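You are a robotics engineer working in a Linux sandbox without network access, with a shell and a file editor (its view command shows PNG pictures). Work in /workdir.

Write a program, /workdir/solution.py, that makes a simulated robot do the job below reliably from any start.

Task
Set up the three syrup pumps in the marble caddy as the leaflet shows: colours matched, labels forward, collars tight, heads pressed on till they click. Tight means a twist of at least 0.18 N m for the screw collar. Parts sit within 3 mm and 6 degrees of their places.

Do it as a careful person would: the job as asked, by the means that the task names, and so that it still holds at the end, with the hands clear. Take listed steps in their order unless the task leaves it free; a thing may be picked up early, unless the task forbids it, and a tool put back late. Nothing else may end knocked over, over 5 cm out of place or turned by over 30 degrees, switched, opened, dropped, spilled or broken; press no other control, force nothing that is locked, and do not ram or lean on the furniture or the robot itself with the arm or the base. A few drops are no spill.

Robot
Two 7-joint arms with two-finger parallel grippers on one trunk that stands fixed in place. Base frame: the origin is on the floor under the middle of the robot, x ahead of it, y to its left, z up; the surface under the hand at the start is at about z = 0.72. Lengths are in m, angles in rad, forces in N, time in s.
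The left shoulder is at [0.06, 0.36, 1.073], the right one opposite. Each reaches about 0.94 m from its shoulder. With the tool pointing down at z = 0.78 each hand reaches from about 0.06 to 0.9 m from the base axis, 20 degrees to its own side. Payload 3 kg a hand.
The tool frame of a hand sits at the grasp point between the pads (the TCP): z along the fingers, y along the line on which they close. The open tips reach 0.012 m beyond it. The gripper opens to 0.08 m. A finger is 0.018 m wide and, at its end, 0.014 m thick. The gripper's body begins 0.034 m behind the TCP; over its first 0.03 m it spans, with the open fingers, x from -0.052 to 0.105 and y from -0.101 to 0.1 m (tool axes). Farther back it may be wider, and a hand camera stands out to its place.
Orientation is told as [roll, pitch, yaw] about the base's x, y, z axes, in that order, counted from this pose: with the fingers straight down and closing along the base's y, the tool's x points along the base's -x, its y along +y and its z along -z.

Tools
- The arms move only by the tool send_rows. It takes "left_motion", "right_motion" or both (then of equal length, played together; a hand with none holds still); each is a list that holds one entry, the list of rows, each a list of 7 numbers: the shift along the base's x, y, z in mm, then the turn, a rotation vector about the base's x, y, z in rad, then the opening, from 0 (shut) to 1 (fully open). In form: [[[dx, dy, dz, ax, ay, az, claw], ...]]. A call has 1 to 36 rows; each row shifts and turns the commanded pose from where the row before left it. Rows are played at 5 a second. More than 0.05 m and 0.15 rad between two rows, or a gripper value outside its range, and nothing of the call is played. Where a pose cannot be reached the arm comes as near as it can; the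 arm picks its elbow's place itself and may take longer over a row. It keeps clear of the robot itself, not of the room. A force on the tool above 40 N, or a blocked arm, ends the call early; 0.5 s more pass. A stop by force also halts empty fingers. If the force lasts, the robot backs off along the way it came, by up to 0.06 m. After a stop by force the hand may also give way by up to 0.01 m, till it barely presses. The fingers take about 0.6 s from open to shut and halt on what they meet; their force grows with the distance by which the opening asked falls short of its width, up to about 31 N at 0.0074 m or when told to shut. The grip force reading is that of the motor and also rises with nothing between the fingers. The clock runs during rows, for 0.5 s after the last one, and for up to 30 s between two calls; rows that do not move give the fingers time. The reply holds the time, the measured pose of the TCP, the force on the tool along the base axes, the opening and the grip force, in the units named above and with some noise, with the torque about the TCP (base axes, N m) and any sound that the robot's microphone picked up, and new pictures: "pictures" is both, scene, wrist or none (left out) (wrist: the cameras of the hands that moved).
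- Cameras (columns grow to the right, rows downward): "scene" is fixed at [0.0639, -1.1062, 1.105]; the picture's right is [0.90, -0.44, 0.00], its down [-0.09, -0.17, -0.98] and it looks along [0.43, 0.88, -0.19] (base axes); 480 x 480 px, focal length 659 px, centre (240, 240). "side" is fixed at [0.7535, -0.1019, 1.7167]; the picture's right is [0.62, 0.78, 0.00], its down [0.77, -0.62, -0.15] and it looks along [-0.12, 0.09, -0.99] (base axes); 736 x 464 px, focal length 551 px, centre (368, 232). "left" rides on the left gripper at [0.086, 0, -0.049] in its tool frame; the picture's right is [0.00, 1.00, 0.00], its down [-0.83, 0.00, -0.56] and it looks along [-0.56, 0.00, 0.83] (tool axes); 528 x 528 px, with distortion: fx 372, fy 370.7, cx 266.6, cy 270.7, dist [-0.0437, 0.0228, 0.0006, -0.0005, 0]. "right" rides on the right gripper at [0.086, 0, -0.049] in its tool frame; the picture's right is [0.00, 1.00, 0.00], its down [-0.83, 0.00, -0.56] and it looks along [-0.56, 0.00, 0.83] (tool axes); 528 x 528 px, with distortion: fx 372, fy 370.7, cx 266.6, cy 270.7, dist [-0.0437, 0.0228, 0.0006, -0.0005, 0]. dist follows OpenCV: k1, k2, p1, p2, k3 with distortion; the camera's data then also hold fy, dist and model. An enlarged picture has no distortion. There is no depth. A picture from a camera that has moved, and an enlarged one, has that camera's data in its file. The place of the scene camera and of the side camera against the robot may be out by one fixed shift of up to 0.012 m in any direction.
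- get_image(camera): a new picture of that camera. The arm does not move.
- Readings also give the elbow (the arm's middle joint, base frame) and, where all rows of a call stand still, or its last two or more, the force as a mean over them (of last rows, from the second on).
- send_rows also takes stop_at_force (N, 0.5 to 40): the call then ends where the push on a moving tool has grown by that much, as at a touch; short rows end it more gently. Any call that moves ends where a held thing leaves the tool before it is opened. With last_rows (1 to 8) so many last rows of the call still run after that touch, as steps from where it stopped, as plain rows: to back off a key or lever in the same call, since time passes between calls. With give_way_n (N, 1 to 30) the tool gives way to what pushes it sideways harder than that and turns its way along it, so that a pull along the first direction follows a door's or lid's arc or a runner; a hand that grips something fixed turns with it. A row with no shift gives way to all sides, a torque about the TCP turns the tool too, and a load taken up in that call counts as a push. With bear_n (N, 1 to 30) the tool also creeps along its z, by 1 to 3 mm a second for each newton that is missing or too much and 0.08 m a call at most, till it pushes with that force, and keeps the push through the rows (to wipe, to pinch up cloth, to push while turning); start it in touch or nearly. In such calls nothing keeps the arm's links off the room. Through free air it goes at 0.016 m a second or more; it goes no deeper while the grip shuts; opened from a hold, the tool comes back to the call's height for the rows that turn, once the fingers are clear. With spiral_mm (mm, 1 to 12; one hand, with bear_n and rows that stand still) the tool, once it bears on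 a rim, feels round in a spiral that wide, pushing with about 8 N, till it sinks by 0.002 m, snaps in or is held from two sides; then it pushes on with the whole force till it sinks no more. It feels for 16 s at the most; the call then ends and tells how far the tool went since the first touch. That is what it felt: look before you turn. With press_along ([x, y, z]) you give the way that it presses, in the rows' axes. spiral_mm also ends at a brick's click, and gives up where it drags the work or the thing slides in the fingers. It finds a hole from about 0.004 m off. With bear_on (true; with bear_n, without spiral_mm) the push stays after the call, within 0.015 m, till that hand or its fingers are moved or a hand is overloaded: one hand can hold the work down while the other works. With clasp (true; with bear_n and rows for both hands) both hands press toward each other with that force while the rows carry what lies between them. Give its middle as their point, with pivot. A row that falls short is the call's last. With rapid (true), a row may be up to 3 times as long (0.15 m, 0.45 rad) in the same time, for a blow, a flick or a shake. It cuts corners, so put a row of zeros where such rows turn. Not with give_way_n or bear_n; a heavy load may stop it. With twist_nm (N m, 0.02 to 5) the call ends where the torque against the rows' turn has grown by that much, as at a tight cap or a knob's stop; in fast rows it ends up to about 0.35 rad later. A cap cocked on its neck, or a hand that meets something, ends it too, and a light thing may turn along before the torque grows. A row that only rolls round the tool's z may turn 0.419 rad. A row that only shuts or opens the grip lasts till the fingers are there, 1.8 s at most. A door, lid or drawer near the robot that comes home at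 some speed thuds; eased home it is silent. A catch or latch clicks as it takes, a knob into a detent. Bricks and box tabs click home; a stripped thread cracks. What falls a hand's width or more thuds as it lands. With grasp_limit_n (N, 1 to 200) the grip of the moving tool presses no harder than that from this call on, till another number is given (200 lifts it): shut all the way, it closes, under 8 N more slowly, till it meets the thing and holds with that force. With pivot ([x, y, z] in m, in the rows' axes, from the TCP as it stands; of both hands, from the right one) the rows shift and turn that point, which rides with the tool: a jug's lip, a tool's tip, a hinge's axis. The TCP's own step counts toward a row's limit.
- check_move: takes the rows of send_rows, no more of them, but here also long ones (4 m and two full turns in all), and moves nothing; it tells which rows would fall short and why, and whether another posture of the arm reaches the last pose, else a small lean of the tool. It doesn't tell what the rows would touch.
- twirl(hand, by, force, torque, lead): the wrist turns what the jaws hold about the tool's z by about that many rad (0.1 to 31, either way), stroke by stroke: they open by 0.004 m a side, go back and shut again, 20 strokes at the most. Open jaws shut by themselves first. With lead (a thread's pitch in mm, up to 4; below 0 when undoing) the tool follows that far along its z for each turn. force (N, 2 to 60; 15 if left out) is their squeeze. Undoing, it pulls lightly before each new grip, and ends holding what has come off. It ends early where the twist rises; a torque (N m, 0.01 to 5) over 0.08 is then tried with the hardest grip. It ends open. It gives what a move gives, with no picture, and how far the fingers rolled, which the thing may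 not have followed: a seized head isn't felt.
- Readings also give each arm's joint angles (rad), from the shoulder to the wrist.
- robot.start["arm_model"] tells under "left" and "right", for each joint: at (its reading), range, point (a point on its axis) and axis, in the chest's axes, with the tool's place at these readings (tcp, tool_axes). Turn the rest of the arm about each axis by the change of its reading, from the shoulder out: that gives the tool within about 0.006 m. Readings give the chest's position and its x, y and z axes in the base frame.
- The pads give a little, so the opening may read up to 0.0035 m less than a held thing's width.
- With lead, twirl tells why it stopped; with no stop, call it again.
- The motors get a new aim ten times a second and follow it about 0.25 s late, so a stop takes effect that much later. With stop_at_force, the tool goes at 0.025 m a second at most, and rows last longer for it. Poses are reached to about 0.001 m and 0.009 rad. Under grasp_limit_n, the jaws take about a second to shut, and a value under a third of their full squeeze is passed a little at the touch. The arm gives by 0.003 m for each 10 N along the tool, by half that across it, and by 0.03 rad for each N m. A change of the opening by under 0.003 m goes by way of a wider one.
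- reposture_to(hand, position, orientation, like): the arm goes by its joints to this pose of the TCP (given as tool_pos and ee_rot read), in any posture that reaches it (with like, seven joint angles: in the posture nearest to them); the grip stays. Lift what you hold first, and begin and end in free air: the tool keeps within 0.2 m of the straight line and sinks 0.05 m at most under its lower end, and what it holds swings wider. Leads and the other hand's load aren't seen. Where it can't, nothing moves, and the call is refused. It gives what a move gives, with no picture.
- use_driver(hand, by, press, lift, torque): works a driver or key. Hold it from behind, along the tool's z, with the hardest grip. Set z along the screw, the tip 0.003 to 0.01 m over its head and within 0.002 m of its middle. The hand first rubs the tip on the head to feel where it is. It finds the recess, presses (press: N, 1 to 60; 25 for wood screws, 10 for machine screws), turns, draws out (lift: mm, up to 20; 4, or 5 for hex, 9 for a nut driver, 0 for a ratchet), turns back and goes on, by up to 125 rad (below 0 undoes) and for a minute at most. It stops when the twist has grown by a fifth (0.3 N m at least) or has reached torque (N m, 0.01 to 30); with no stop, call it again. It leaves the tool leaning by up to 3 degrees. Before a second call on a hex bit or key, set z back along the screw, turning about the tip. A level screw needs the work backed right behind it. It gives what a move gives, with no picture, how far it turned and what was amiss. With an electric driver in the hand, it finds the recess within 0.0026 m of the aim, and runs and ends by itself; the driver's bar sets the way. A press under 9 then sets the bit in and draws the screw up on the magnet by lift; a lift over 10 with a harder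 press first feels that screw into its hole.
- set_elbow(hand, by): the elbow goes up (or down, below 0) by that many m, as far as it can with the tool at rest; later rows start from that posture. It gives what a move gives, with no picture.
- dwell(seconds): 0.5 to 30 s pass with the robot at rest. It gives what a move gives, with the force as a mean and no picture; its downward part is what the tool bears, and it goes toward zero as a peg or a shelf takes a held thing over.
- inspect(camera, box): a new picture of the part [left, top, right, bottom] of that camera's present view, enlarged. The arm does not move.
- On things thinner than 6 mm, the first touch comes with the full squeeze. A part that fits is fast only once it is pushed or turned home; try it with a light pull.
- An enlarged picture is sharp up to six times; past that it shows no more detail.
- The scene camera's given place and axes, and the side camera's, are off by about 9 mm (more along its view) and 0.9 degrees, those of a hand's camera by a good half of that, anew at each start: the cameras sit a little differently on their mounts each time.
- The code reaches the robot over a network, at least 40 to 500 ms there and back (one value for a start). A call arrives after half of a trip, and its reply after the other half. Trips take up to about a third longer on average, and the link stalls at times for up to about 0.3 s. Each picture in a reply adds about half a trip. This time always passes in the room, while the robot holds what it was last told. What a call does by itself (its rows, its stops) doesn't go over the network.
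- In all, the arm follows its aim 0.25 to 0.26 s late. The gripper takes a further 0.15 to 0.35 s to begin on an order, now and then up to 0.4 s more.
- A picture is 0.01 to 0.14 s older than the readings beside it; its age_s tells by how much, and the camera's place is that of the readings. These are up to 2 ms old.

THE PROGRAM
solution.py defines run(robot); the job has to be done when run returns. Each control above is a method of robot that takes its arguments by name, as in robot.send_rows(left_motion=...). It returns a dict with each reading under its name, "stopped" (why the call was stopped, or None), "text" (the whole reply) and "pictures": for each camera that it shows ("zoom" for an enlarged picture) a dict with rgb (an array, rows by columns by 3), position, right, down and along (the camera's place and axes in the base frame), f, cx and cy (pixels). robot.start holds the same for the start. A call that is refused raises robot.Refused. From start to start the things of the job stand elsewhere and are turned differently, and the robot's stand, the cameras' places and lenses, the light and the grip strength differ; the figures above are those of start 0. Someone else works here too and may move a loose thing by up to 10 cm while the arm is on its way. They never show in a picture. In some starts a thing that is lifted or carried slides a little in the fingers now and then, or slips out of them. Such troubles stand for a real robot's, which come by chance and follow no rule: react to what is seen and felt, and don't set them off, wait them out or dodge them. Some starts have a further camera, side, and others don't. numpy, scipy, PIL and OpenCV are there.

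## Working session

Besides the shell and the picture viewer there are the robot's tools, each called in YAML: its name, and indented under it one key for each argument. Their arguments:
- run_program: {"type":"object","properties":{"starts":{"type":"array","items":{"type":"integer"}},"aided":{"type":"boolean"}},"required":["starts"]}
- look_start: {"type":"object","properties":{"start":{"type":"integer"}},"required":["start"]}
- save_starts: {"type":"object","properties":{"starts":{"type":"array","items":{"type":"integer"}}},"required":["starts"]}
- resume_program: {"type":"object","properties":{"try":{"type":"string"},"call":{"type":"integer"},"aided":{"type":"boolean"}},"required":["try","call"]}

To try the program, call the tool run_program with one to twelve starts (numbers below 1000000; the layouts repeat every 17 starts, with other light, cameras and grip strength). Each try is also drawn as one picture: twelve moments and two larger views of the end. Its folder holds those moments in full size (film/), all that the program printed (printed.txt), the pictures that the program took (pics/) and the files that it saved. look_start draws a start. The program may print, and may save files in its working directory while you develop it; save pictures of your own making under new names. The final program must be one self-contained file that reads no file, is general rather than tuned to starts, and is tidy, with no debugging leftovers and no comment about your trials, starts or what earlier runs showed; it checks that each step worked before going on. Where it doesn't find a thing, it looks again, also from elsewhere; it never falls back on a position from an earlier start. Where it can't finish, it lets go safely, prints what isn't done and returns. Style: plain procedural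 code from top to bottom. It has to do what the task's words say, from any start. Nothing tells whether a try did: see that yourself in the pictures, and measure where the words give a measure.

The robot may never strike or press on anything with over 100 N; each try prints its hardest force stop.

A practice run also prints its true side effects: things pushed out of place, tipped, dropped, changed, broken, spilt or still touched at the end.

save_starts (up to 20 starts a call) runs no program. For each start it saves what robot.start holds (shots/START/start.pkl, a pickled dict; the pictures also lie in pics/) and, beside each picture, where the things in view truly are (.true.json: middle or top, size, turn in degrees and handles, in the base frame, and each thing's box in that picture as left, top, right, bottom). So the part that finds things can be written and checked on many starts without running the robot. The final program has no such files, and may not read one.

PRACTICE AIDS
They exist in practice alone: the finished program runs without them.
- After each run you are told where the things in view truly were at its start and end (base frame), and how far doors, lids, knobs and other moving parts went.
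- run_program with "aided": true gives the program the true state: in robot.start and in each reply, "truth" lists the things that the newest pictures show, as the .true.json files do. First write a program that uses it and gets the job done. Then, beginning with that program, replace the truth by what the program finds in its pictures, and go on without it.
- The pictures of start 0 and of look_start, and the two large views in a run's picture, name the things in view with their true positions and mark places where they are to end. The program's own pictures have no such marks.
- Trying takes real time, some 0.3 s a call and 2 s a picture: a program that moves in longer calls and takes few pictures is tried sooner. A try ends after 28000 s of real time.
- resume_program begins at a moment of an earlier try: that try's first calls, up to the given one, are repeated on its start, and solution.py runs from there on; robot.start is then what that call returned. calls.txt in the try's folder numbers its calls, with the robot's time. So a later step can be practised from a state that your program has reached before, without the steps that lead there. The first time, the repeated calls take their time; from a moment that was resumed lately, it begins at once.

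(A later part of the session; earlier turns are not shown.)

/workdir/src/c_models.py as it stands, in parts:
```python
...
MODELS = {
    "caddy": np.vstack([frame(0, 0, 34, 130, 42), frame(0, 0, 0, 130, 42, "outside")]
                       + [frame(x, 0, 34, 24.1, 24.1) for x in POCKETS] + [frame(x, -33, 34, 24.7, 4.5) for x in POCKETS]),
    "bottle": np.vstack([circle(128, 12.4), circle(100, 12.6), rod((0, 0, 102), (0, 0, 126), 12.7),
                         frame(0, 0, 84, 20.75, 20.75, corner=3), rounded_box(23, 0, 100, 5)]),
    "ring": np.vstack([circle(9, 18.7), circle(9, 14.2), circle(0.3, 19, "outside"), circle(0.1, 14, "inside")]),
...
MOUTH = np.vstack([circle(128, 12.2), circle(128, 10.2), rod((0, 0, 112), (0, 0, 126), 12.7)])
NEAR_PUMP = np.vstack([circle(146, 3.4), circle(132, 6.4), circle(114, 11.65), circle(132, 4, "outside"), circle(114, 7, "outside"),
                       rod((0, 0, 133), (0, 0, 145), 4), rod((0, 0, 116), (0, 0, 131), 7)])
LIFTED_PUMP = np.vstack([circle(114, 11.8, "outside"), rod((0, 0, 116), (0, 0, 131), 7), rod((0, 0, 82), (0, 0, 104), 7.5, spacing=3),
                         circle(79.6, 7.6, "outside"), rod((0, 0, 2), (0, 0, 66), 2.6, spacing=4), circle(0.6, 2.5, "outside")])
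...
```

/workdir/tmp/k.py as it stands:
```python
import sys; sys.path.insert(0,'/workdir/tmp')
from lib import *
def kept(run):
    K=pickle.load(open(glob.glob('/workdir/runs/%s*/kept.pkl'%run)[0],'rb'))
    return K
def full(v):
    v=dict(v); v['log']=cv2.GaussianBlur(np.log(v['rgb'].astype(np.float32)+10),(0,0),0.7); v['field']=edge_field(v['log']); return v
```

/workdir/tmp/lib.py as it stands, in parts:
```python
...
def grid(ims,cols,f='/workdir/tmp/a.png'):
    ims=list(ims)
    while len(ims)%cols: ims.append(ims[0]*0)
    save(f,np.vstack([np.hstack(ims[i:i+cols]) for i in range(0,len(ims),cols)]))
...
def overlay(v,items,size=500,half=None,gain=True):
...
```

run_program:
  starts: [36,37,38,39,40,41,42,43,44,45,46,47]

```text
start 36: the program ran to its end; ended at 1753 s after 489 calls; force stops 0; side effects: none; picture: runs/019_start36/film.png
truly, at the start (base frame, m): marble syrup caddy middle [0.653, 0.101, 0.737], turned -90.0 degrees; square chocolate bottle middle [0.435, 0.03, 0.784], turned -176.0 degrees; brown neck ring middle [0.436, 0.102, 0.724], turned 52.0 degrees; syrup pump middle [0.463, 0.32, 0.801], turned -87.0 degrees; square caramel bottle middle [0.747, -0.044, 0.784], turned 111.0 degrees; orange neck ring middle [0.787, 0.252, 0.724], turned -171.0 degrees; syrup pump middle [0.528, 0.323, 0.801], turned -87.0 degrees; square vanilla bottle middle [0.544, 0.161, 0.784], turned -95.0 degrees; yellow neck ring middle [0.691, 0.337, 0.724], turned -1.0 degrees; syrup pump middle [0.593, 0.326, 0.801], turned -87.0 degrees; screw collar middle [0.458, -0.109, 0.729], turned -131.0 degrees; pump head middle [0.587, -0.099, 0.732], turned 46.0 degrees; screw collar middle [0.746, 0.05, 0.729], turned 94.0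 degrees; pump head middle [0.723, -0.119, 0.732], turned 126.0 degrees; screw collar middle [0.755, 0.194, 0.729], turned -3.0 degrees; pump head middle [0.663, -0.081, 0.732], turned -170.0 degrees
truly, at the end (base frame, m): marble syrup caddy middle [0.653, 0.101, 0.737], turned -90.0 degrees; square chocolate bottle middle [0.651, 0.186, 0.794], turned -90.0 degrees; brown neck ring middle [0.651, 0.187, 0.834], turned 67.0 degrees; syrup pump middle [0.652, 0.101, 0.819], turned -172.0 degrees; square caramel bottle middle [0.652, 0.101, 0.794], turned -89.0 degrees; orange neck ring middle [0.652, 0.101, 0.834], turned 121.0 degrees; syrup pump middle [0.652, 0.015, 0.819], turned -126.0 degrees; square vanilla bottle middle [0.653, 0.016, 0.794], turned -90.0 degrees; yellow neck ring middle [0.653, 0.016, 0.834], turned 116.0 degrees; syrup pump middle [0.652, 0.186, 0.819], turned -117.0 degrees; screw collar middle [0.457, -0.109, 0.729], turned -134.0 degrees; pump head middle [0.587, -0.099, 0.732], turned 46.0 degrees; screw collar middle [0.54, -0.006, 0.729], turned 135.0 degrees; pump head middle [0.723, -0.119, 0.732], turned 126.0 degrees; screw collar middle [0.755, 0.194, 0.729], turned -3.0 degrees; pump head middle [0.663, -0.081, 0.732], turned -170.0 degrees
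the left hand met something on its way
the vanilla pump isn't where it was

start 37: the program ran to its end; ended at 1566 s after 462 calls; force stops 0; side effects: syrups chocolate bottle is still touched; picture: runs/019_start37/film.png
truly, at the start (base frame, m): marble syrup caddy middle [0.803, -0.013, 0.737], turned 83.0 degrees; square chocolate bottle middle [0.598, 0.156, 0.784], turned -93.0 degrees; brown neck ring middle [0.679, -0.026, 0.724], turned -26.0 degrees; syrup pump middle [0.6, 0.251, 0.801], turned -87.0 degrees; square caramel bottle middle [0.775, 0.177, 0.784], turned -67.0 degrees; orange neck ring middle [0.584, 0.066, 0.724], turned 175.0 degrees; syrup pump middle [0.665, 0.254, 0.801], turned -87.0 degrees; square vanilla bottle middle [0.681, 0.05, 0.784], turned -8.0 degrees; yellow neck ring middle [0.621, -0.309, 0.724], turned -164.0 degrees; syrup pump middle [0.729, 0.257, 0.801], turned -87.0 degrees; screw collar middle [0.903, -0.29, 0.729], turned -133.0 degrees; pump head middle [0.549, -0.34, 0.732], turned 85.0 degrees; screw collar middle [0.803, -0.255, 0.729], turned -80.0 degrees; pump head middle [0.683, -0.24, 0.732], turned 12.0 degrees; screw collar middle [0.601, -0.076, 0.729], turned -83.0 degrees; pump head middle [0.592, -0.143, 0.732], turned -75.0 degrees
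truly, at the end (base frame, m): marble syrup caddy middle [0.803, -0.013, 0.737], turned 83.0 degrees; square chocolate bottle middle [0.79, -0.094, 0.823], turned 83.0 degrees; brown neck ring middle [0.679, -0.026, 0.724], turned -26.0 degrees; syrup pump middle [0.6, 0.251, 0.801], turned -87.0 degrees; square caramel bottle middle [0.803, -0.013, 0.794], turned 81.0 degrees; orange neck ring middle [0.584, 0.066, 0.724], turned 175.0 degrees; syrup pump middle [0.665, 0.254, 0.801], turned -87.0 degrees; square vanilla bottle middle [0.814, 0.071, 0.794], turned 83.0 degrees; yellow neck ring middle [0.621, -0.309, 0.724], turned -164.0 degrees; syrup pump middle [0.729, 0.257, 0.801], turned -87.0 degrees; screw collar middle [0.903, -0.29, 0.729], turned -133.0 degrees; pump head middle [0.549, -0.34, 0.732], turned 85.0 degrees; screw collar middle [0.803, -0.255, 0.729], turned -80.0 degrees; pump head middle [0.683, -0.24, 0.732], turned 12.0 degrees; screw collar middle [0.601, -0.076, 0.729], turned -83.0 degrees; pump head middle [0.592, -0.143, 0.732], turned -75.0 degrees
the vanilla bottle doesn't go into its place
the chocolate bottle doesn't go into its place

start 38: the program ran to its end; ended at 1601 s after 489 calls; force stops 0; side effects: syrups vanilla pump is still touched; picture: runs/019_start38/film.png
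truly, at the start (base frame, m): marble syrup caddy middle [0.625, -0.03, 0.737], turned -86.0 degrees; square chocolate bottle middle [0.765, -0.02, 0.784], turned -161.0 degrees; brown neck ring middle [0.698, 0.16, 0.724], turned 26.0 degrees; syrup pump middle [0.574, 0.255, 0.801], turned -92.0 degrees; square caramel bottle middle [0.499, 0.109, 0.784], turned -166.0 degrees; orange neck ring middle [0.454, -0.025, 0.724], turned -110.0 degrees; syrup pump middle [0.639, 0.253, 0.801], turned -92.0 degrees; square vanilla bottle middle [0.727, 0.056, 0.784], turned -68.0 degrees; yellow neck ring middle [0.539, -0.23, 0.724], turned -33.0 degrees; syrup pump middle [0.704, 0.251, 0.801], turned -92.0 degrees; screw collar middle [0.467, -0.251, 0.729], turned 36.0 degrees; pump head middle [0.821, -0.229, 0.732], turned 72.0 degrees; screw collar middle [0.638, -0.205, 0.729], turned -67.0 degrees; pump head middle [0.773, -0.093, 0.732], turned -61.0 degrees; screw collar middle [0.705, -0.212, 0.729], turned 89.0 degrees; pump head middle [0.688, -0.312, 0.732], turned 124.0 degrees
truly, at the end (base frame, m): marble syrup caddy middle [0.625, -0.03, 0.737], turned -86.0 degrees; square chocolate bottle middle [0.621, 0.055, 0.794], turned -86.0 degrees; brown neck ring middle [0.621, 0.054, 0.834], turned -129.0 degrees; syrup pump middle [0.574, 0.255, 0.801], turned -80.0 degrees; square caramel bottle middle [0.626, -0.03, 0.794], turned -87.0 degrees; orange neck ring middle [0.626, -0.03, 0.834], turned -120.0 degrees; syrup pump middle [0.64, 0.253, 0.801], turned -92.0 degrees; square vanilla bottle middle [0.63, -0.115, 0.794], turned -86.0 degrees; yellow neck ring middle [0.631, -0.115, 0.834], turned -23.0 degrees; syrup pump middle [0.626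, -0.029, 0.855], turned -117.0 degrees; screw collar middle [0.467, -0.251, 0.729], turned 36.0 degrees; pump head middle [0.821, -0.229, 0.732], turned 72.0 degrees; screw collar middle [0.638, -0.205, 0.729], turned -67.0 degrees; pump head middle [0.507, -0.121, 0.732], turned -10.0 degrees; screw collar middle [0.705, -0.212, 0.729], turned 89.0 degrees; pump head middle [0.688, -0.312, 0.732], turned 124.0 degrees
a pump doesn't go into its place

start 39: the program ran to its end; ended at 1538 s after 521 calls; force stops 0; side effects: syrups vanilla pump is still touched; picture: runs/019_start39/film.png
truly, at the start (base frame, m): marble syrup caddy middle [0.671, -0.056, 0.737], turned -92.0 degrees; square chocolate bottle middle [0.726, 0.124, 0.784], turned 23.0 degrees; brown neck ring middle [0.577, 0.027, 0.724], turned -137.0 degrees; syrup pump middle [0.581, 0.203, 0.801], turned -92.0 degrees; square caramel bottle middle [0.473, 0.169, 0.784], turned 42.0 degrees; orange neck ring middle [0.54, -0.187, 0.724], turned -147.0 degrees; syrup pump middle [0.646, 0.202, 0.801], turned -92.0 degrees; square vanilla bottle middle [0.784, -0.147, 0.784], turned -52.0 degrees; yellow neck ring middle [0.537, -0.278, 0.724], turned -36.0 degrees; syrup pump middle [0.711, 0.2, 0.801], turned -92.0 degrees; screw collar middle [0.474, 0.062, 0.729], turned 11.0 degrees; pump head middle [0.447, -0.269, 0.732], turned -161.0 degrees; screw collar middle [0.701, -0.258, 0.729], turned 13.0 degrees; pump head middle [0.78, -0.298, 0.732], turned 119.0 degrees; screw collar middle [0.759, -0.035, 0.729], turned 90.0 degrees; pump head middle [0.669, -0.359, 0.732], turned -93.0 degrees
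truly, at the end (base frame, m): marble syrup caddy middle [0.671, -0.057, 0.737], turned -92.0 degrees; square chocolate bottle middle [0.673, 0.028, 0.794], turned -93.0 degrees; brown neck ring middle [0.673, 0.028, 0.834], turned -67.0 degrees; syrup pump middle [0.675, 0.028, 0.819], turned -106.0 degrees; square caramel bottle middle [0.672, -0.057, 0.794], turned -92.0 degrees; orange neck ring middle [0.673, -0.058, 0.834], turned -109.0 degrees; syrup pump middle [0.647, 0.202, 0.801], turned -92.0 degrees; square vanilla bottle middle [0.668, -0.141, 0.794], turned -92.0 degrees; yellow neck ring middle [0.668, -0.141, 0.834], turned -27.0 degrees; syrup pump middle [0.715, 0.197, 0.844], turned -96.0 degrees; screw collar middle [0.474, 0.062, 0.729], turned 11.0 degrees; pump head middle [0.447, -0.269, 0.732], turned -161.0 degrees; screw collar middle [0.701, -0.258, 0.729], turned 13.0 degrees; pump head middle [0.78, -0.298, 0.732], turned 119.0 degrees; screw collar middle [0.432, -0.03, 0.729], turned 90.0 degrees; pump head middle [0.669, -0.359, 0.732], turned -93.0 degrees
the left hand met something on its way
a pump doesn't go into its place

start 40: the program ran to its end; ended at 1732 s after 559 calls; force stops 0; side effects: syrups chocolate collar is still touched; picture: runs/019_start40/film.png
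truly, at the start (base frame, m): marble syrup caddy middle [0.689, -0.07, 0.737], turned -90.0 degrees; square chocolate bottle middle [0.486, -0.068, 0.784], turned 109.0 degrees; brown neck ring middle [0.825, -0.143, 0.724], turned 51.0 degrees; syrup pump middle [0.745, 0.208, 0.801], turned -91.0 degrees; square caramel bottle middle [0.82, 0.123, 0.784], turned 171.0 degrees; orange neck ring middle [0.606, 0.075, 0.724], turned 9.0 degrees; syrup pump middle [0.81, 0.206, 0.801], turned -91.0 degrees; square vanilla bottle middle [0.839, 0.033, 0.784], turned -65.0 degrees; yellow neck ring middle [0.588, -0.238, 0.724], turned 110.0 degrees; syrup pump middle [0.875, 0.205, 0.801], turned -91.0 degrees; screw collar middle [0.596, -0.065, 0.729], turned 46.0 degrees; pump head middle [0.813, -0.202, 0.732], turned -85.0 degrees; screw collar middle [0.787, -0.042, 0.729], turned -131.0 degrees; pump head middle [0.457, 0.001, 0.732], turned 66.0 degrees; screw collar middle [0.46, -0.344, 0.729], turned -48.0 degrees; pump head middle [0.463, -0.199, 0.732], turned -42.0 degrees
truly, at the end (base frame, m): marble syrup caddy middle [0.689, -0.071, 0.737], turned -90.0 degrees; square chocolate bottle middle [0.689, 0.015, 0.794], turned -90.0 degrees; brown neck ring middle [0.689, 0.015, 0.835], turned 71.0 degrees; syrup pump middle [0.689, 0.017, 0.819], turned -111.0 degrees; square caramel bottle middle [0.689, -0.07, 0.794], turned -91.0 degrees; orange neck ring middle [0.688, -0.07, 0.834], turned 62.0 degrees; syrup pump middle [0.689, -0.07, 0.819], turned -119.0 degrees; square vanilla bottle middle [0.689, -0.156, 0.794], turned -92.0 degrees; yellow neck ring middle [0.689, -0.156, 0.834], turned 112.0 degrees; syrup pump middle [0.689, -0.156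, 0.819], turned -140.0 degrees; screw collar middle [0.689, 0.016, 0.863], turned 106.0 degrees; pump head middle [0.534, 0.137, 0.732], turned -26.0 degrees; screw collar middle [0.689, -0.07, 0.853], turned 173.0 degrees; pump head middle [0.457, 0.001, 0.732], turned 66.0 degrees; screw collar middle [0.689, -0.156, 0.853], turned -39.0 degrees; pump head middle [0.463, -0.199, 0.732], turned -42.0 degrees

start 41: the program ran to its end; ended at 1736 s after 502 calls; force stops 0; side effects: syrups vanilla collar is still touched; picture: runs/019_start41/film.png
truly, at the start (base frame, m): marble syrup caddy middle [0.676, -0.022, 0.737], turned -90.0 degrees; square chocolate bottle middle [0.47, 0.137, 0.784], turned 163.0 degrees; brown neck ring middle [0.57, -0.051, 0.724], turned -6.0 degrees; syrup pump middle [0.63, 0.253, 0.801], turned -90.0 degrees; square caramel bottle middle [0.742, 0.178, 0.784], turned -180.0 degrees; orange neck ring middle [0.771, -0.076, 0.724], turned 80.0 degrees; syrup pump middle [0.695, 0.253, 0.801], turned -90.0 degrees; square vanilla bottle middle [0.561, -0.132, 0.784], turned -75.0 degrees; yellow neck ring middle [0.812, -0.007, 0.724], turned -35.0 degrees; syrup pump middle [0.76, 0.253, 0.801], turned -90.0 degrees; screw collar middle [0.478, 0.059, 0.729], turned -61.0 degrees; pump head middle [0.84, -0.164, 0.732], turned 118.0 degrees; screw collar middle [0.591, 0.02, 0.729], turned -149.0 degrees; pump head middle [0.711, -0.211, 0.732], turned 115.0 degrees; screw collar middle [0.778, 0.07, 0.729], turned -3.0 degrees; pump head middle [0.581, -0.219, 0.732], turned 109.0 degrees
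truly, at the end (base frame, m): marble syrup caddy middle [0.676, -0.022, 0.737], turned -90.0 degrees; square chocolate bottle middle [0.676, 0.064, 0.794], turned -90.0 degrees; brown neck ring middle [0.677, 0.064, 0.834], turned 23.0 degrees; syrup pump middle [0.676, -0.109, 0.819], turned -75.0 degrees; square caramel bottle middle [0.677, -0.022, 0.794], turned -90.0 degrees; orange neck ring middle [0.678, -0.022, 0.835], turned -5.0 degrees; syrup pump middle [0.677, -0.023, 0.819], turned -105.0 degrees; square vanilla bottle middle [0.676, -0.107, 0.794], turned -89.0 degrees; yellow neck ring middle [0.676, -0.108, 0.834], turned -51.0 degrees; syrup pump middle [0.676, 0.063, 0.819], turned -105.0 degrees; screw collar middle [0.478, 0.059, 0.729], turned -61.0 degrees; pump head middle [0.414, -0.101, 0.732], turned 168.0 degrees; screw collar middle [0.591, 0.02, 0.729], turned -149.0 degrees; pump head middle [0.711, -0.211, 0.732], turned 115.0 degrees; screw collar middle [0.677, -0.023, 0.86], turned 37.0 degrees; pump head middle [0.581, -0.219, 0.732], turned 109.0 degrees
the caramel pump isn't where it was

start 42: the simulator could not run this start; take another

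start 43: the program ran to its end; ended at 1706 s after 588 calls; force stops 0; side effects: syrups vanilla collar is still touched; picture: runs/019_start43/film.png
truly, at the start (base frame, m): marble syrup caddy middle [0.539, -0.025, 0.737], turned 164.0 degrees; square chocolate bottle middle [0.837, 0.15, 0.784], turned 1.0 degrees; brown neck ring middle [0.834, -0.203, 0.724], turned 104.0 degrees; syrup pump middle [0.552, 0.185, 0.801], turned -88.0 degrees; square caramel bottle middle [0.733, 0.087, 0.784], turned 65.0 degrees; orange neck ring middle [0.834, 0.002, 0.724], turned -30.0 degrees; syrup pump middle [0.617, 0.187, 0.801], turned -88.0 degrees; square vanilla bottle middle [0.729, -0.029, 0.784], turned 158.0 degrees; yellow neck ring middle [0.635, -0.227, 0.724], turned 24.0 degrees; syrup pump middle [0.682, 0.19, 0.801], turned -88.0 degrees; screw collar middle [0.846, -0.352, 0.729], turned 132.0 degrees; pump head middle [0.581, -0.139, 0.732], turned -78.0 degrees; screw collar middle [0.484, -0.221, 0.729], turned 54.0 degrees; pump head middle [0.699, -0.352, 0.732], turned 103.0 degrees; screw collar middle [0.74, -0.228, 0.729], turned 26.0 degrees; pump head middle [0.814, -0.095, 0.732], turned 111.0 degrees
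truly, at the end (base frame, m): marble syrup caddy middle [0.539, -0.025, 0.737], turned 164.0 degrees; square chocolate bottle middle [0.62, -0.048, 0.794], turned 163.0 degrees; brown neck ring middle [0.62, -0.048, 0.834], turned -156.0 degrees; syrup pump middle [0.538, -0.024, 0.819], turned -108.0 degrees; square caramel bottle middle [0.538, -0.024, 0.794], turned 164.0 degrees; orange neck ring middle [0.538, -0.023, 0.834], turned -103.0 degrees; syrup pump middle [0.457, 0.0, 0.819], turned -99.0 degrees; square vanilla bottle middle [0.457, -0.001, 0.794], turned 163.0 degrees; yellow neck ring middle [0.457, -0.001, 0.834], turned 138.0 degrees; syrup pump middle [0.62, -0.049, 0.819], turned -98.0 degrees; screw collar middle [0.846, -0.352, 0.729], turned 132.0 degrees; pump head middle [0.581, -0.139, 0.732], turned -78.0 degrees; screw collar middle [0.457, -0.001, 0.853], turned 90.0 degrees; pump head middle [0.699, -0.352, 0.732], turned 103.0 degrees; screw collar middle [0.538, -0.023, 0.874], turned 80.0 degrees; pump head middle [0.814, -0.095, 0.732], turned 111.0 degrees

start 44: the simulator could not run this start; take another

start 45: the simulator could not run this start; take another

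start 46: the simulator could not run this start; take another

start 47: the simulator could not run this start; take another
```

```bash
cd /workdir; ls runs | grep 019; for d in runs/019_*; do echo == $d; ls $d | tr '\n' ' '; grep "TROUBLE\|reply\|END\|transfer" $d/out.txt | sed "s/{'cost': //; s/'hand': //; s/'pitch': //; s/'grip'.*'pick_yaw'://; s/; the commanded.*//" | cut -c1-150; done 2>&1 | head -190
```

```text
019_start36
019_start37
019_start38
019_start39
019_start40
019_start41
019_start42
019_start43
019_start44
019_start45
019_start46
019_start47
== runs/019_start36
calls.txt film film.png kept.pkl out.txt pics printed.txt solution.py  192   51 transfer the caramel bottle [ 0.748 -0.044  0.72 ] 2.39, 'right', -0.2,  1.22, 'place_yaw': 1.57, 'spot': [0.41, 0.19, 0.72]}
 270   67 transfer a collar [0.746 0.05  0.72 ] 2.0, 'left', 0.0,  5.93, 'place_yaw': 6.63, 'spot': [0.54, -0.01, 0.72]}
 356   87 transfer the caramel bottle [0.41  0.193 0.72 ] -0.33, 'left', 0.0,  3.05, 'place_yaw': None, 'pocket': 1}
 457  115 transfer the chocolate bottle [0.435 0.03  0.72 ] -0.37, 'left', 0.0,  3.75, 'place_yaw': None, 'pocket': 0}
 543  143 transfer the vanilla bottle [0.544 0.161 0.72 ] -0.37, 'left', 0.0,  5.5, 'place_yaw': None, 'pocket': 2}
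 630  173 transfer the chocolate ring [0.436 0.101 0.72 ] -0.4, 'left', 0.0,  4.89, 'place_yaw': 5.24, 'pocket': 0}
 668  182     reply: stopped in row 8 (left hand): the held thing left the tool
 668  182 TROUBLE the left hand met something on its way
 872  231 transfer the chocolate ring [0.472 0.118 0.72 ] -0.39, 'left', 0.0,  4.71, 'place_yaw': 5.24, 'pocket': 0}
 982  258 transfer the vanilla ring [0.691 0.337 0.72 ] 1.09, 'left', -0.2,  3.32, 'place_yaw': 5.41, 'pocket': 2}
1066  285 transfer the caramel ring [0.788 0.251 0.72 ] 1.16, 'left', 0.0,  0.0, 'place_yaw': 5.06, 'pocket': 1}
1145  313 transfer a pump [0.463 0.32  0.728] -0.36, 'left', 0.0,  0.26, 'place_yaw': 5.06, 'pocket': 1}
1240  346 transfer a pump [0.528 0.323 0.728] 0.11, 'left', 0.0,  5.59, 'place_yaw': 4.97, 'pocket': 2}
1333  379 transfer a pump [0.593 0.326 0.728] 0.11, 'left', 0.0,  5.76, 'place_yaw': 5.24, 'pocket': 0}
1428  414 transfer a collar [ 0.458 -0.109  0.72 ] -0.37, 'left', 0.0,  4.54, 'place_yaw': 5.32, 'pocket': 2}
1489  430     reply: stopped in row 3 (left hand): it sank and bears again, or is held from two sides
1514  433 TROUBLE the vanilla pump isn't where it was
1753  489 transfer a collar [ 0.457 -0.109  0.72 ] -0.38, 'left', 0.0,  4.63, 'place_yaw': 5.32, 'pocket': 2}
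    transfer(*next_transfer(kind))
  File "solution.py", line 1333, in transfer
    reply = send(hand, list(rows) + [[0] * 6] * rest, **options)
    reply = call("send_rows", **{hand + "_motion": [rows[:36]]}, **options,
1753  490 END real 3064 s 9 done
== runs/019_start37
calls.txt film film.png kept.pkl out.txt pics printed.txt solution.py  140   46 transfer the caramel bottle [0.776 0.178 0.72 ] 2.84, 'left', 0.0,  4.71, 'place_yaw': 10.47, 'spot': [0.41, 0.06, 0.72]}
 230   62 transfer the caramel bottle [0.41  0.059 0.72 ] 2.52, 'right', -0.3,  3.58, 'place_yaw': None, 'pocket': 1}
 404  119 transfer the vanilla bottle [0.681 0.05  0.72 ] 1.82, 'left', -0.2,  4.36, 'place_yaw': None, 'pocket': 2}
 628  202 TROUBLE the vanilla bottle doesn't go into its place
 864  258 transfer the vanilla bottle [0.683 0.054 0.72 ] 1.4, 'left', -0.2,  4.36, 'place_yaw': None, 'pocket': 2}
 972  285 transfer the chocolate bottle [0.598 0.157 0.72 ] 2.46, 'right', -0.1,  2.09, 'place_yaw': None, 'pocket': 0}
1214  382 TROUBLE the chocolate bottle doesn't go into its place
1447  437 transfer the chocolate bottle [0.599 0.154 0.72 ] 2.38, 'right', -0.1,  2.09, 'place_yaw': None, 'pocket': 0}
    transfer(*next_transfer(kind))
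  File "solution.py", line 1338, in transfer
    reply = call("send_rows", **{hand + "_motion": [rows[:36]]}, **options,
1566  463 END real 3002 s 2 done
== runs/019_start38
calls.txt film film.png kept.pkl out.txt pics printed.txt solution.py  150   46 transfer the chocolate bottle [ 0.766 -0.02   0.72 ] 1.08, 'right', -0.2,  0.52, 'place_yaw': 1.22, 'spot': [0.41, -0.14, 0.72]}
 247   65 transfer a head [ 0.784 -0.087  0.72 ] 4.01, 'right', -0.1,  0.17, 'place_yaw': 0.87, 'spot': [0.51, -0.11, 0.72]}
 279   67 transfer a head [ 0.785 -0.087  0.72 ] 4.07, 'right', -0.1,  0.09, 'place_yaw': 0.96, 'spot': [0.51, -0.11, 0.72]}
 353   85 transfer the caramel bottle [0.499 0.109 0.72 ] -0.34, 'right', 0.0,  0.0, 'place_yaw': None, 'pocket': 1}
 438  111 transfer the chocolate bottle [ 0.411 -0.139  0.72 ] -0.38, 'right', 0.0,  0.87, 'place_yaw': None, 'pocket': 0}
 517  137 transfer the vanilla bottle [0.727 0.056 0.72 ] 0.22, 'left', 0.0,  5.85, 'place_yaw': None, 'pocket': 2}
 610  166 transfer the vanilla ring [ 0.54 -0.23  0.72] 0.0, 'right', 0.0,  1.05, 'place_yaw': 1.22, 'pocket': 2}
 703  196 transfer the caramel ring [ 0.454 -0.025  0.72 ] -0.4, 'right', 0.0,  1.48, 'place_yaw': 1.31, 'pocket': 1}
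 775  221 transfer the chocolate ring [0.697 0.16  0.72 ] 2.23, 'left', 0.0,  1.4, 'place_yaw': 4.97, 'pocket': 0}
 865  248 transfer a pump [0.574 0.255 0.728] 0.11, 'left', 0.0,  5.5, 'place_yaw': 4.97, 'pocket': 0}
1280  409 TROUBLE a pump doesn't go into its place
1514  472 transfer a pump [0.704 0.251 0.728] 0.1, 'left', 0.0,  5.32, 'place_yaw': 4.89, 'pocket': 1}
    transfer(*next_transfer(kind))
  File "solution.py", line 1338, in transfer
    reply = send(hand, list(rows) + [[0] * 6] * rest, **options)
    reply = call("send_rows", **{hand + "_motion": [rows[:36]]}, **options,
1601  490 END real 3001 s 6 done
== runs/019_start39
calls.txt film film.png kept.pkl out.txt pics printed.txt solution.py  140   46 transfer a collar [ 0.759 -0.035  0.719] 2.25, 'right', 0.2,  2.79, 'place_yaw': 2.79, 'spot': [0.43, -0.03, 0.72]}
 243   66 transfer the caramel bottle [0.474 0.17  0.719] 0.13, 'left', 0.0,  6.02, 'place_yaw': None, 'pocket': 1}
 295   78     reply: stopped in row 1 (left hand): the held thing left the tool
 295   78 TROUBLE the left hand met something on its way
 488  127 transfer the caramel bottle [0.477 0.169 0.719] -0.27, 'left', 0.0,  0.0, 'place_yaw': None, 'pocket': 1}
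 595  156 transfer the vanilla bottle [ 0.784 -0.146  0.719] 0.27, 'right', -0.1,  0.7, 'place_yaw': None, 'pocket': 2}
 700  196 transfer the chocolate bottle [0.726 0.124 0.719] 0.56, 'left', 0.0,  5.85, 'place_yaw': None, 'pocket': 0}
 802  234 transfer the vanilla ring [ 0.537 -0.278  0.719] 0.0, 'right', 0.0,  0.96, 'place_yaw': 1.13, 'pocket': 2}
 889  264 transfer the caramel ring [ 0.54  -0.186  0.719] -0.38, 'right', 0.0,  0.52, 'place_yaw': 1.22, 'pocket': 1}
 956  288 transfer the chocolate ring [0.578 0.027 0.719] 0.14, 'right', 0.0,  0.09, 'place_yaw': 1.31, 'pocket': 0}
1026  314 transfer a pump [0.583 0.204 0.727] 0.5, 'left', 0.0,  5.24, 'place_yaw': 4.97, 'pocket': 0}
1120  347 transfer a pump [0.713 0.2   0.727] 0.16, 'left', 0.0,  5.59, 'place_yaw': 4.89, 'pocket': 1}
1507  509 TROUBLE a pump doesn't go into its place
    reply = call("send_rows", **{hand + "_motion": [rows[:36]]}, **options,
1538  522 END real 3002 s 7 done
== runs/019_start40
calls.txt film film.png kept.pkl out.txt pics printed.txt solution.py  142   45 transfer a collar [ 0.788 -0.041  0.719] 1.8, 'right', 0.2,  3.32, 'place_yaw': 9.08, 'spot': [0.45, 0.11, 0.72]}
 249   66 transfer a head [ 0.826 -0.201  0.719] 3.17, 'right', 0.2,  2.53, 'place_yaw': 3.58, 'spot': [0.54, 0.15, 0.72]}
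 326   84 transfer the chocolate bottle [ 0.486 -0.068  0.719] -0.31, 'right', 0.0,  0.0, 'place_yaw': None, 'pocket': 0}
 424  115 transfer the vanilla bottle [0.839 0.034 0.719] 4.36, 'left', -0.4,  5.59, 'place_yaw': None, 'pocket': 2}
 617  191 transfer the caramel bottle [0.82  0.123 0.719] 5.26, 'left', 0.3,  1.57, 'place_yaw': None, 'pocket': 1}
 713  222 transfer the vanilla ring [ 0.589 -0.238  0.719] 0.0, 'right', 0.0,  1.05, 'place_yaw': 1.13, 'pocket': 2}
 798  249 transfer the caramel ring [0.606 0.076 0.719] -0.13, 'right', -0.1,  6.2, 'place_yaw': 0.87, 'pocket': 1}
 872  276 transfer the chocolate ring [ 0.826 -0.143  0.719] 2.85, 'right', -0.1,  0.52, 'place_yaw': 0.87, 'pocket': 0}
 947  301 transfer a pump [0.745 0.208 0.727] 0.5, 'left', 0.0,  5.32, 'place_yaw': 4.97, 'pocket': 0}
1055  336 transfer a pump [0.81  0.207 0.727] 0.56, 'left', -0.1,  6.02, 'place_yaw': 5.59, 'pocket': 1}
1145  370 transfer a pump [0.875 0.206 0.727] 2.85, 'left', -0.3,  0.0, 'place_yaw': 5.5, 'pocket': 2}
1235  405 transfer a collar [ 0.461 -0.343  0.719] 0.0, 'right', 0.0,  0.79, 'place_yaw': 1.13, 'pocket': 2}
1304  424     reply: stopped in row 3 (right hand): it sank and bears again, or is held from two sides
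1449  469 transfer a collar [0.45  0.107 0.719] -0.38, 'right', 0.0,  1.31, 'place_yaw': 1.05, 'pocket': 1}
1667  538 transfer a collar [ 0.596 -0.065  0.719] -0.14, 'right', -0.1,  0.0, 'place_yaw': 1.05, 'pocket': 0}
    transfer(*next_transfer(kind))
  File "solution.py", line 1338, in transfer
    reply = call("send_rows", **{hand + "_motion": [rows[:36]]}, **options,
1732  560 END real 3002 s 11 done
== runs/019_start41
calls.txt film film.png kept.pkl out.txt pics printed.txt solution.py  137   46 transfer a collar [0.778 0.07  0.721] 2.3, 'left', 0.0,  5.85, 'place_yaw': 5.85, 'spot': [0.41, -0.03, 0.72]}
 231   62 transfer the vanilla ring [ 0.812 -0.008  0.721] 3.19, 'right', 0.3,  3.4, 'place_yaw': 9.51, 'spot': [0.41, -0.19, 0.72]}
 320   82 transfer a head [ 0.827 -0.171  0.721] 2.67, 'right', -0.2,  0.26, 'place_yaw': 1.13, 'spot': [0.41, -0.11, 0.72]}
 406  101 transfer the vanilla bottle [ 0.56  -0.132  0.721] -0.39, 'right', 0.0,  1.22, 'place_yaw': None, 'pocket': 2}
 489  128 transfer the chocolate bottle [0.47  0.137 0.721] 0.06, 'left', 0.0,  4.36, 'place_yaw': None, 'pocket': 0}
 630  181 transfer the caramel bottle [0.741 0.177 0.721] 0.49, 'left', 0.0,  1.13, 'place_yaw': None, 'pocket': 1}
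 724  210 transfer the vanilla ring [ 0.41  -0.192  0.721] 0.0, 'right', 0.0,  1.22, 'place_yaw': 1.13, 'pocket': 2}
 817  238 transfer the chocolate ring [ 0.569 -0.05   0.721] 0.35, 'right', -0.1,  0.44, 'place_yaw': 0.96, 'pocket': 0}
 893  264 transfer the caramel ring [ 0.77  -0.076  0.721] 1.1, 'right', 0.0,  2.79, 'place_yaw': 1.31, 'pocket': 1}
 972  289 transfer a pump [0.63  0.252 0.729] 1.03, 'left', -0.1,  5.32, 'place_yaw': 5.59, 'pocket': 2}
1083  323 transfer a pump [0.695 0.252 0.729] 0.1, 'left', 0.0,  5.32, 'place_yaw': 4.97, 'pocket': 1}
1178  355 transfer a pump [0.76  0.252 0.729] 0.1, 'left', 0.0,  5.32, 'place_yaw': 5.06, 'pocket': 0}
1274  391 transfer a collar [ 0.411 -0.034  0.721] -0.39, 'left', 0.0,  4.63, 'place_yaw': 5.24, 'pocket': 1}
1415  429 TROUBLE the caramel pump isn't where it was
1648  485 transfer a collar [ 0.412 -0.033  0.721] -0.39, 'left', 0.0,  4.63, 'place_yaw': 5.24, 'pocket': 1}
1736  502     reply: stopped in row 3 (left hand): it sank and bears again, or is held from two sides
    transfer(*next_transfer(kind))
  File "solution.py", line 1338, in transfer
    set_jaws(hand, S["reply"][hand + "_gripper_width"] + JAW_ROOM)
    reply = call("send_rows", **{hand + "_motion": [rows[:36]]}, **options,
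1736  503 END real 3005 s 9 done
== runs/019_start42
out.txt pics printed.txt solution.py == runs/019_start43
calls.txt film film.png kept.pkl out.txt pics printed.txt solution.py  140   46 transfer the vanilla bottle [ 0.729 -0.029  0.72 ] 0.99, 'right', -0.1,  1.22, 'place_yaw': 1.22, 'spot': [0.41, -0.16, 0.72]}
 234   65 transfer the caramel bottle [0.733 0.087 0.72 ] 2.09, 'left', 0.0,  4.71, 'place_yaw': 4.89, 'spot': [0.41, 0.16, 0.72]}
 308   83 transfer the caramel ring [0.834 0.002 0.72 ] 8.16, 'right', 0.6,  3.4, 'place_yaw': 7.42, 'spot': [0.41, -0.32, 0.72]}
 388  102 transfer the caramel bottle [0.41  0.157 0.72 ] 0.05, 'left', 0.0,  3.67, 'place_yaw': None, 'pocket': 1}
 620  200 transfer the vanilla bottle [ 0.409 -0.165  0.72 ] 0.0, 'right', 0.0,  1.31, 'place_yaw': None, 'pocket': 2}
 729  243 transfer the chocolate bottle [0.837 0.15  0.72 ] 1.8, 'left', -0.2,  0.0, 'place_yaw': None, 'pocket': 0}
 917  321 transfer the caramel ring [ 0.41  -0.323  0.72 ] 0.02, 'right', 0.0,  0.87, 'place_yaw': 1.92, 'pocket': 1}
1001  348 transfer the vanilla ring [ 0.635 -0.226  0.72 ] -0.35, 'right', 0.0,  6.2, 'place_yaw': 1.92, 'pocket': 2}
1079  375 transfer the chocolate ring [ 0.834 -0.203  0.72 ] 1.31, 'right', -0.2,  0.26, 'place_yaw': 2.01, 'pocket': 0}
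1152  402 transfer a pump [0.552 0.184 0.728] 0.5, 'left', 0.0,  5.15, 'place_yaw': 4.8, 'pocket': 1}
1254  439 transfer a pump [0.617 0.186 0.728] 0.11, 'left', 0.0,  5.24, 'place_yaw': 5.06, 'pocket': 2}
1342  473 transfer a pump [0.681 0.189 0.728] 0.11, 'left', 0.0,  5.24, 'place_yaw': 5.06, 'pocket': 0}
1426  506 transfer a collar [ 0.485 -0.221  0.72 ] 0.01, 'right', 0.0,  1.13, 'place_yaw': 1.92, 'pocket': 2}
1500  527     reply: stopped in row 3 (right hand): it sank and bears again, or is held from two sides
1650  573 transfer a collar [ 0.74  -0.227  0.72 ] -0.38, 'right', 0.0,  0.96, 'place_yaw': 1.92, 'pocket': 1}
    transfer(*next_transfer(kind))
  File "solution.py", line 1338, in transfer
    reply = call("send_rows", **{hand + "_motion": [rows[:36]]}, **options,
1706  589 END real 3002 s 10 done
== runs/019_start44
out.txt pics printed.txt solution.py == runs/019_start45
out.txt pics printed.txt solution.py == runs/019_start46
out.txt pics printed.txt solution.py == runs/019_start47
out.txt pics printed.txt solution.py 
```

```bash
cd /workdir && ls -la runs/019_start42 runs/019_start44; cat runs/019_start42/printed.txt | tail -5; sed -n '/^ 404  119 transfer/,/^ 628/p' runs/019_start37/out.txt | grep -v travel | cut -c1-150; grep -A17 "^ 140.*stock" runs/019_start37/out.txt | cut -c1-100
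```

```text
runs/019_start42:
total 92
drwxr-xr-x  4 agent agent  4096 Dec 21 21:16 .
drwxr-xr-x 54 agent agent  4096 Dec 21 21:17 ..
drwxr-xr-x  2 agent agent  4096 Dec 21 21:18 .link
-rw-r--r--  1 agent agent   636 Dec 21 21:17 out.txt
drwxr-xr-x  2 agent agent  4096 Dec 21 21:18 pics
-rw-r--r--  1 agent agent     0 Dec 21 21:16 printed.txt
-rw-r--r--  1 agent agent 70304 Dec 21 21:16 solution.py

runs/019_start44:
total 92
drwxr-xr-x  4 agent agent  4096 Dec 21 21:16 .
drwxr-xr-x 54 agent agent  4096 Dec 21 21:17 ..
drwxr-xr-x  2 agent agent  4096 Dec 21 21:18 .link
-rw-r--r--  1 agent agent   634 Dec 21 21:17 out.txt
drwxr-xr-x  2 agent agent  4096 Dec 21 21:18 pics
-rw-r--r--  1 agent agent     0 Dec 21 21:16 printed.txt
-rw-r--r--  1 agent agent 70304 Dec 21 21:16 solution.py
 404  119 transfer the vanilla bottle [0.681 0.05  0.72 ] {'cost': 1.82, 'hand': 'left', 'pitch': -0.2, 'grip': 'bottle', 'pick_yaw': 4.36, 'place_yaw
 426  122   confirm the vanilla bottle 0.92 0.92 [0.68 0.05 0.72] shift [-1.044 -0.389  0.   ] -0.8 #15
 431  123   confirm the vanilla bottle 0.98 0.89 [0.68 0.05 0.72] shift [-0.102 -0.129  0.   ] 0.1 #16
 441  127   down False [ 0.123 -0.28   0.039]
 444  128   shut 0.0246 25.2
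 460  132   hold 0.70 0.72 [ 1.672 -0.165  0.001 -0.33  -0.214] [ 2.222 -0.256 -0.079 -0.62  -0.396] 0.0245 #17
 460  132   confirm a caddy 1.15 1.15 [ 0.803 -0.014  0.72 ] shift [-0.838 -0.282  0.   ] 0.1 #18
 465  133   hold 0.75 0.75 [-0.028  0.13   0.    -0.114 -0.865] [ 0.712  0.055 -0.487 -0.296 -0.214] 0.0245 #19
 465  133   confirm a caddy 1.29 1.11 [ 0.803 -0.014  0.72 ] shift [-0.009  0.162  0.   ] -0.0 #20
 479  139   insert (0, 0) left 22.3 [0.626 0.023] [2.1, 0.1, -1.8] [0.01, -0.12, -0.02]
 483  141   hold 0.74 0.75 [ 0.378 -0.204  0.    -0.118  0.378] [ 0.88  -0.148 -0.112 -0.303  0.54 ] 0.0245 #21
 483  141   confirm a caddy 1.26 1.08 [ 0.804 -0.013  0.72 ] shift [0.214 0.244 0.   ] 0.2 #22
 504  150   insert (0, 0) left 22.3 [1.112 0.167] [0.9, -0.5, -2.0] [-0.02, -0.1, -0.01]
 509  152   hold 0.75 0.74 [ 0.046  0.125  0.    -0.04  -0.316] [ 0.06   0.109 -0.032  0.023 -0.89 ] 0.0245 #23
 509  152   confirm a caddy 1.28 1.11 [ 0.803 -0.013  0.72 ] shift [-0.035 -0.024  0.   ] -0.1 #24
 525  159   insert (1, 0) left 21.7 [ 1.109 -0.509] [1.1, -0.4, -3.2] [0.02, -0.09, -0.02]
 530  161   hold 0.76 0.74 [ 0.206 -0.119  0.001 -0.056 -0.178] [ 0.375 -0.098 -0.06  -0.122 -0.497] 0.0245 #25
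 530  161   confirm a caddy 1.27 1.09 [ 0.803 -0.013  0.72 ] shift [-0.097 -0.13   0.   ] 0.1 #26
 548  169   insert (-1, 0) left 23.5 [0.892 0.12 ] [-0.7, -0.4, -2.3] [0.02, 0.02, 0.01]
 553  171   hold 0.73 0.74 [-0.862  0.078  0.004  0.247 -0.096] [-2.32   0.052  0.478  1.356 -0.48 ] 0.0244 #27
 553  171   confirm a caddy 1.25 1.06 [ 0.803 -0.013  0.72 ] shift [ 0.063 -0.005  0.   ] 0.0 #28
 564  176   insert (0, 1) left 23.6 [0.367 0.58 ] [-0.7, -0.6, -2.4] [-0.1, 0.04, 0.0]
 569  178   hold 0.72 0.67 [-0.269 -0.072  0.     0.142 -0.018] [-1.077  0.249  0.189  0.573  4.077] 0.0244 #29
 569  178   confirm a caddy 1.23 1.08 [ 0.803 -0.013  0.72 ] shift [-0.094  0.227  0.   ] -0.1 #30
 586  185   insert (0, -1) left 23.2 [ 0.26  -0.942] [0.4, -0.5, 0.0] [-0.03, -0.04, 0.02]
 590  187   hold 0.66 0.72 [-0.575 -0.099  0.002  0.22  -0.196] [-2.718  0.477  0.067  1.404  2.438] 0.0243 #31
 590  187   confirm a caddy 1.27 1.09 [ 0.803 -0.013  0.72 ] shift [-0.101 -0.148  0.   ] 0.0 #32
 604  192   insert (2, 0) left 22.8 [ 0.64  -0.742] [0.7, 0.3, -2.7] [0.01, 0.03, 0.01]
 608  194   hold 0.67 0.71 [ 0.315 -0.085 -0.001  0.105 -0.401] [-5.297  0.037  0.838  2.692  3.327] 0.0243 #33
 608  194   confirm a caddy 1.26 1.07 [ 0.803 -0.013  0.72 ] shift [ 0.124 -0.065  0.   ] 0.0 #34
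 626  201   insert (-2, 0) left 23.5 [-2.242 -0.101] [-1.3, -0.4, -3.5] [0.02, -0.04, 0.0]
 628  202 TROUBLE the vanilla bottle doesn't go into its place
 140   46 stock table 0.7196 [0, 1, 2] 
   a caddy [804.082 -13.395 719.561] 83 
   the caramel bottle [776.145 177.52  719.561] -66 
   the chocolate bottle [597.884 157.034 719.561] -93 
   the vanilla bottle [681.123  50.298 719.561] -7 
   a pump [729.815 257.753 727.561] 0 
   a pump [664.827 254.301 727.561] 0 
   a pump [599.879 251.307 727.561] 0 
   a collar [ 903.932 -290.144  719.561] 0 
   a collar [ 804.819 -254.957  719.561] 0 
   a collar [601.855 -75.986 719.561] 0 
   the vanilla ring [ 621.734 -309.327  719.561] 0 
   the caramel ring [584.296  65.647 719.561] 0 
   the chocolate ring [680.275 -26.297 719.561] 0 
   a head [ 538.205 -338.947  719.561] 87 
   a head [ 682.119 -228.003  719.561] 13 
   a head [ 606.296 -139.563  719.561] -77
 140   46 transfer the caramel bottle [0.776 0.178 0.72 ] {'cost': 2.84, 'hand': 'left', 'pitch': 0.
```

```bash
cd /workdir && sed -n '/^ 865  248 transfer/,/TROUBLE/p' runs/019_start38/out.txt | grep -v travel | cut -c1-150 | head -24;  sed -n '/^1120  347 transfer/,/TROUBLE/p' runs/019_start39/out.txt | grep -v travel | cut -c1-150 | head -20
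```

```text
 865  248 transfer a pump [0.574 0.255 0.728] {'cost': 0.11, 'hand': 'left', 'pitch': 0.0, 'grip': 'pump', 'pick_yaw': 5.5, 'place_yaw': 4.97, 'pocket
 882  250   confirm a pump 0.86 0.86 [0.574 0.254 0.728] shift [ 0.45  -0.476  0.   ] 0.0 #51
 887  251   confirm a pump 0.95 0.96 [0.574 0.254 0.728] shift [0.281 0.07  0.   ] 0.0 #52
 897  255   down False [-0.014 -1.088  0.366]
 902  257   shut 0.0129 27.2
 914  260   hold 0.92 1.10 [-0.78  -0.736 -0.001  0.121  0.   ] [-2.807 -0.591  4.841 -1.51   0.   ] 0.0129 #53
 914  260   confirm the chocolate bottle 1.06 1.06 [0.62  0.056 0.73 ] shift [-0.263  0.56   0.   ] 0.0 #54
 919  261   hold 1.00 0.95 [ 0.299 -0.05  -0.003 -0.03  -0.   ] [-0.835 -0.098  3.181 -0.337  0.   ] 0.0129 #55
 919  261   confirm the chocolate bottle 1.09 1.02 [0.62  0.056 0.73 ] shift [ 0.04 -0.23  0.  ] 0.0 #56
 963  280   insert (0, 0) left 5.4 [ 0.199 -0.264] [-0.6, 1.0, -0.3] [0.03, 0.02, -0.03]
 972  282   hold 1.03 0.96 [-0.3   -0.12   0.005  0.056  0.   ] [-1.521 -0.172  2.689  0.034  0.   ] 0.0129 #57
 972  282   confirm the chocolate bottle 1.07 1.03 [0.62  0.055 0.73 ] shift [ 0.256 -0.327  0.   ] 0.0 #58
1013  300   insert (0, 0) left 5.1 [-0.402 -0.691] [-0.7, 0.5, 0.5] [0.04, -0.01, 0.02]
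1022  302   hold 1.06 1.04 [0.16  0.105 0.004 0.037 0.   ] [-0.193  0.034  0.859 -0.219 -0.   ] 0.0129 #59
1022  302   confirm the chocolate bottle 1.06 0.99 [0.62  0.055 0.73 ] shift [ 0.204 -0.432  0.   ] 0.0 #60
1067  323   insert (1, 0) left 5.6 [ 0.728 -0.975] [-0.2, 0.1, 0.3] [0.01, 0.02, -0.03]
1076  325   hold 1.03 0.92 [-0.318 -0.313  0.024  0.254 -0.   ] [-1.995 -0.307  2.713  0.309 -0.   ] 0.0129 #61
1076  325   confirm the chocolate bottle 1.09 1.04 [0.62  0.054 0.73 ] shift [ 0.27  -0.436  0.   ] 0.0 #62
1112  342   insert (-1, 0) left 5.4 [-0.546  0.092] [-0.2, 1.1, 0.1] [0.0, 0.0, 0.0]
1121  344   hold 1.03 0.96 [-0.832  0.378  0.013  0.14  -0.   ] [-2.323  0.236  2.831  0.101  0.   ] 0.0129 #63
1121  344   confirm the chocolate bottle 1.09 1.03 [0.62  0.054 0.73 ] shift [ 0.044 -0.208  0.   ] 0.0 #64
1155  360   insert (0, 1) left 5.6 [ 1.129 -0.174] [0.3, 0.2, -0.1] [-0.03, 0.06, 0.0]
1164  362   hold 1.02 0.94 [-0.206 -0.298  0.027  0.235 -0.   ] [-1.843 -0.422  3.558 -0.061 -0.   ] 0.0129 #65
1164  362   confirm the chocolate bottle 1.09 1.03 [0.62  0.054 0.73 ] shift [-0.07  -0.239  0.   ] 0.0 #66
1120  347 transfer a pump [0.713 0.2   0.727] {'cost': 0.16, 'hand': 'left', 'pitch': 0.0, 'grip': 'pump', 'pick_yaw': 5.59, 'place_yaw': 4.89, 'pocke
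1127  349   confirm a pump 0.81 0.81 [0.713 0.2   0.727] shift [-0.254  0.361  0.   ] 0.0 #60
1132  350   confirm a pump 0.86 0.82 [0.713 0.2   0.727] shift [ 0.047 -0.061  0.   ] 0.0 #61
1142  355   down False [ 0.149 -0.834  0.117]
1146  357   shut 0.0129 26.8
1161  361   hold 0.48 1.04 [-0.071  0.581  0.     0.003  0.   ] [-3.22   1.374 -0.603 -1.793  0.   ] 0.0128 #62
1161  361   confirm the caramel bottle 1.08 1.08 [ 0.672 -0.055  0.729] shift [ 1.552 -0.851  0.   ] 0.0 #63
1165  362   hold 0.85 0.88 [-0.022 -0.11   0.008  0.059  0.   ] [ 0.033 -0.219 -0.301  0.198 -0.   ] 0.0128 #64
1165  362   confirm the caramel bottle 1.11 1.03 [ 0.673 -0.055  0.729] shift [ 0.219 -0.415  0.   ] 0.0 #65
1198  378   insert (0, 0) left 6.2 [-0.16   0.383] [-1.0, 0.9, 0.4] [-0.01, 0.01, 0.01]
1206  380   hold 0.88 0.89 [-0.291 -0.319  0.025  0.188  0.   ] [-0.633 -0.338  0.797  0.063 -0.   ] 0.0128 #66
1206  380   confirm the caramel bottle 1.06 1.00 [ 0.673 -0.056  0.729] shift [-0.034 -0.37   0.   ] 0.0 #67
1244  399   insert (0, 0) left 6.2 [0.42  0.501] [-0.4, 0.9, 0.1] [-0.01, 0.0, -0.03]
1252  401   hold 0.82 0.85 [-0.265  0.136  0.004  0.028 -0.   ] [-0.574  0.027  0.364  0.117  0.   ] 0.0128 #68
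1252  401   confirm the caramel bottle 1.09 1.03 [ 0.673 -0.057  0.729] shift [ 0.085 -0.726  0.   ] 0.0 #69
1287  418   insert (1, 0) left 6.2 [ 0.217 -1.227] [-0.3, 1.0, -0.3] [0.0, 0.02, 0.03]
1295  420   hold 0.88 0.88 [-0.862  0.37   0.064  0.457  0.   ] [-2.006  0.383  1.074  0.576  0.   ] 0.0128 #70
1295  420   confirm the caramel bottle 1.09 1.02 [ 0.673 -0.057  0.729] shift [ 0.252 -0.074  0.   ] 0.0 #71
1326  435   insert (-1, 0) left 6.3 [0.097 0.522] [-0.4, 0.8, 0.7] [-0.01, 0.02, -0.02]
1335  437   hold 0.92 0.94 [-0.729 -0.327  0.018  0.143 -0.   ] [-0.986 -0.495  0.011  0.339 -0.   ] 0.0128 #72
```

```bash
cd /workdir && cat > tmp/t22.py <<'E'
from k import *
# usage: run idx[+idx] ... ; overlays
run=sys.argv[1]; K=kept(run); ims=[]
half=float(os.environ.get('HALF',0)) or None
for a in sys.argv[2:]:
    if a.startswith('r'): K=kept(a[1:]); continue
    items=[]
    for i in map(int,a.split('+')):
        kind,p,R,v=K[i]
        M=LIFTED_PUMP if (kind=='pump' and v['width']<0.016) else NEAR_PUMP if kind=='pump' else MODELS[kind]
        if not items: v0=v
        else:
            if kind=='caddy': M=M[np.linalg.norm((p+M[:,:3]@R.T/1000-items[0][1])[:,:2],axis=1)<0.045]
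            if kind=='bottle': M=MOUTH
        items.append((M,p,R))
    ims.append(overlay(v0,items,size=int(os.environ.get('SIZE',640)),half=half))
grid(ims,int(os.environ.get('COLS',3)))
E
cd tmp && python t22.py 019_start37 19+20 23+24 33+34 r019_start38 53 r019_start39 62 64
```

```text
(no output)
```

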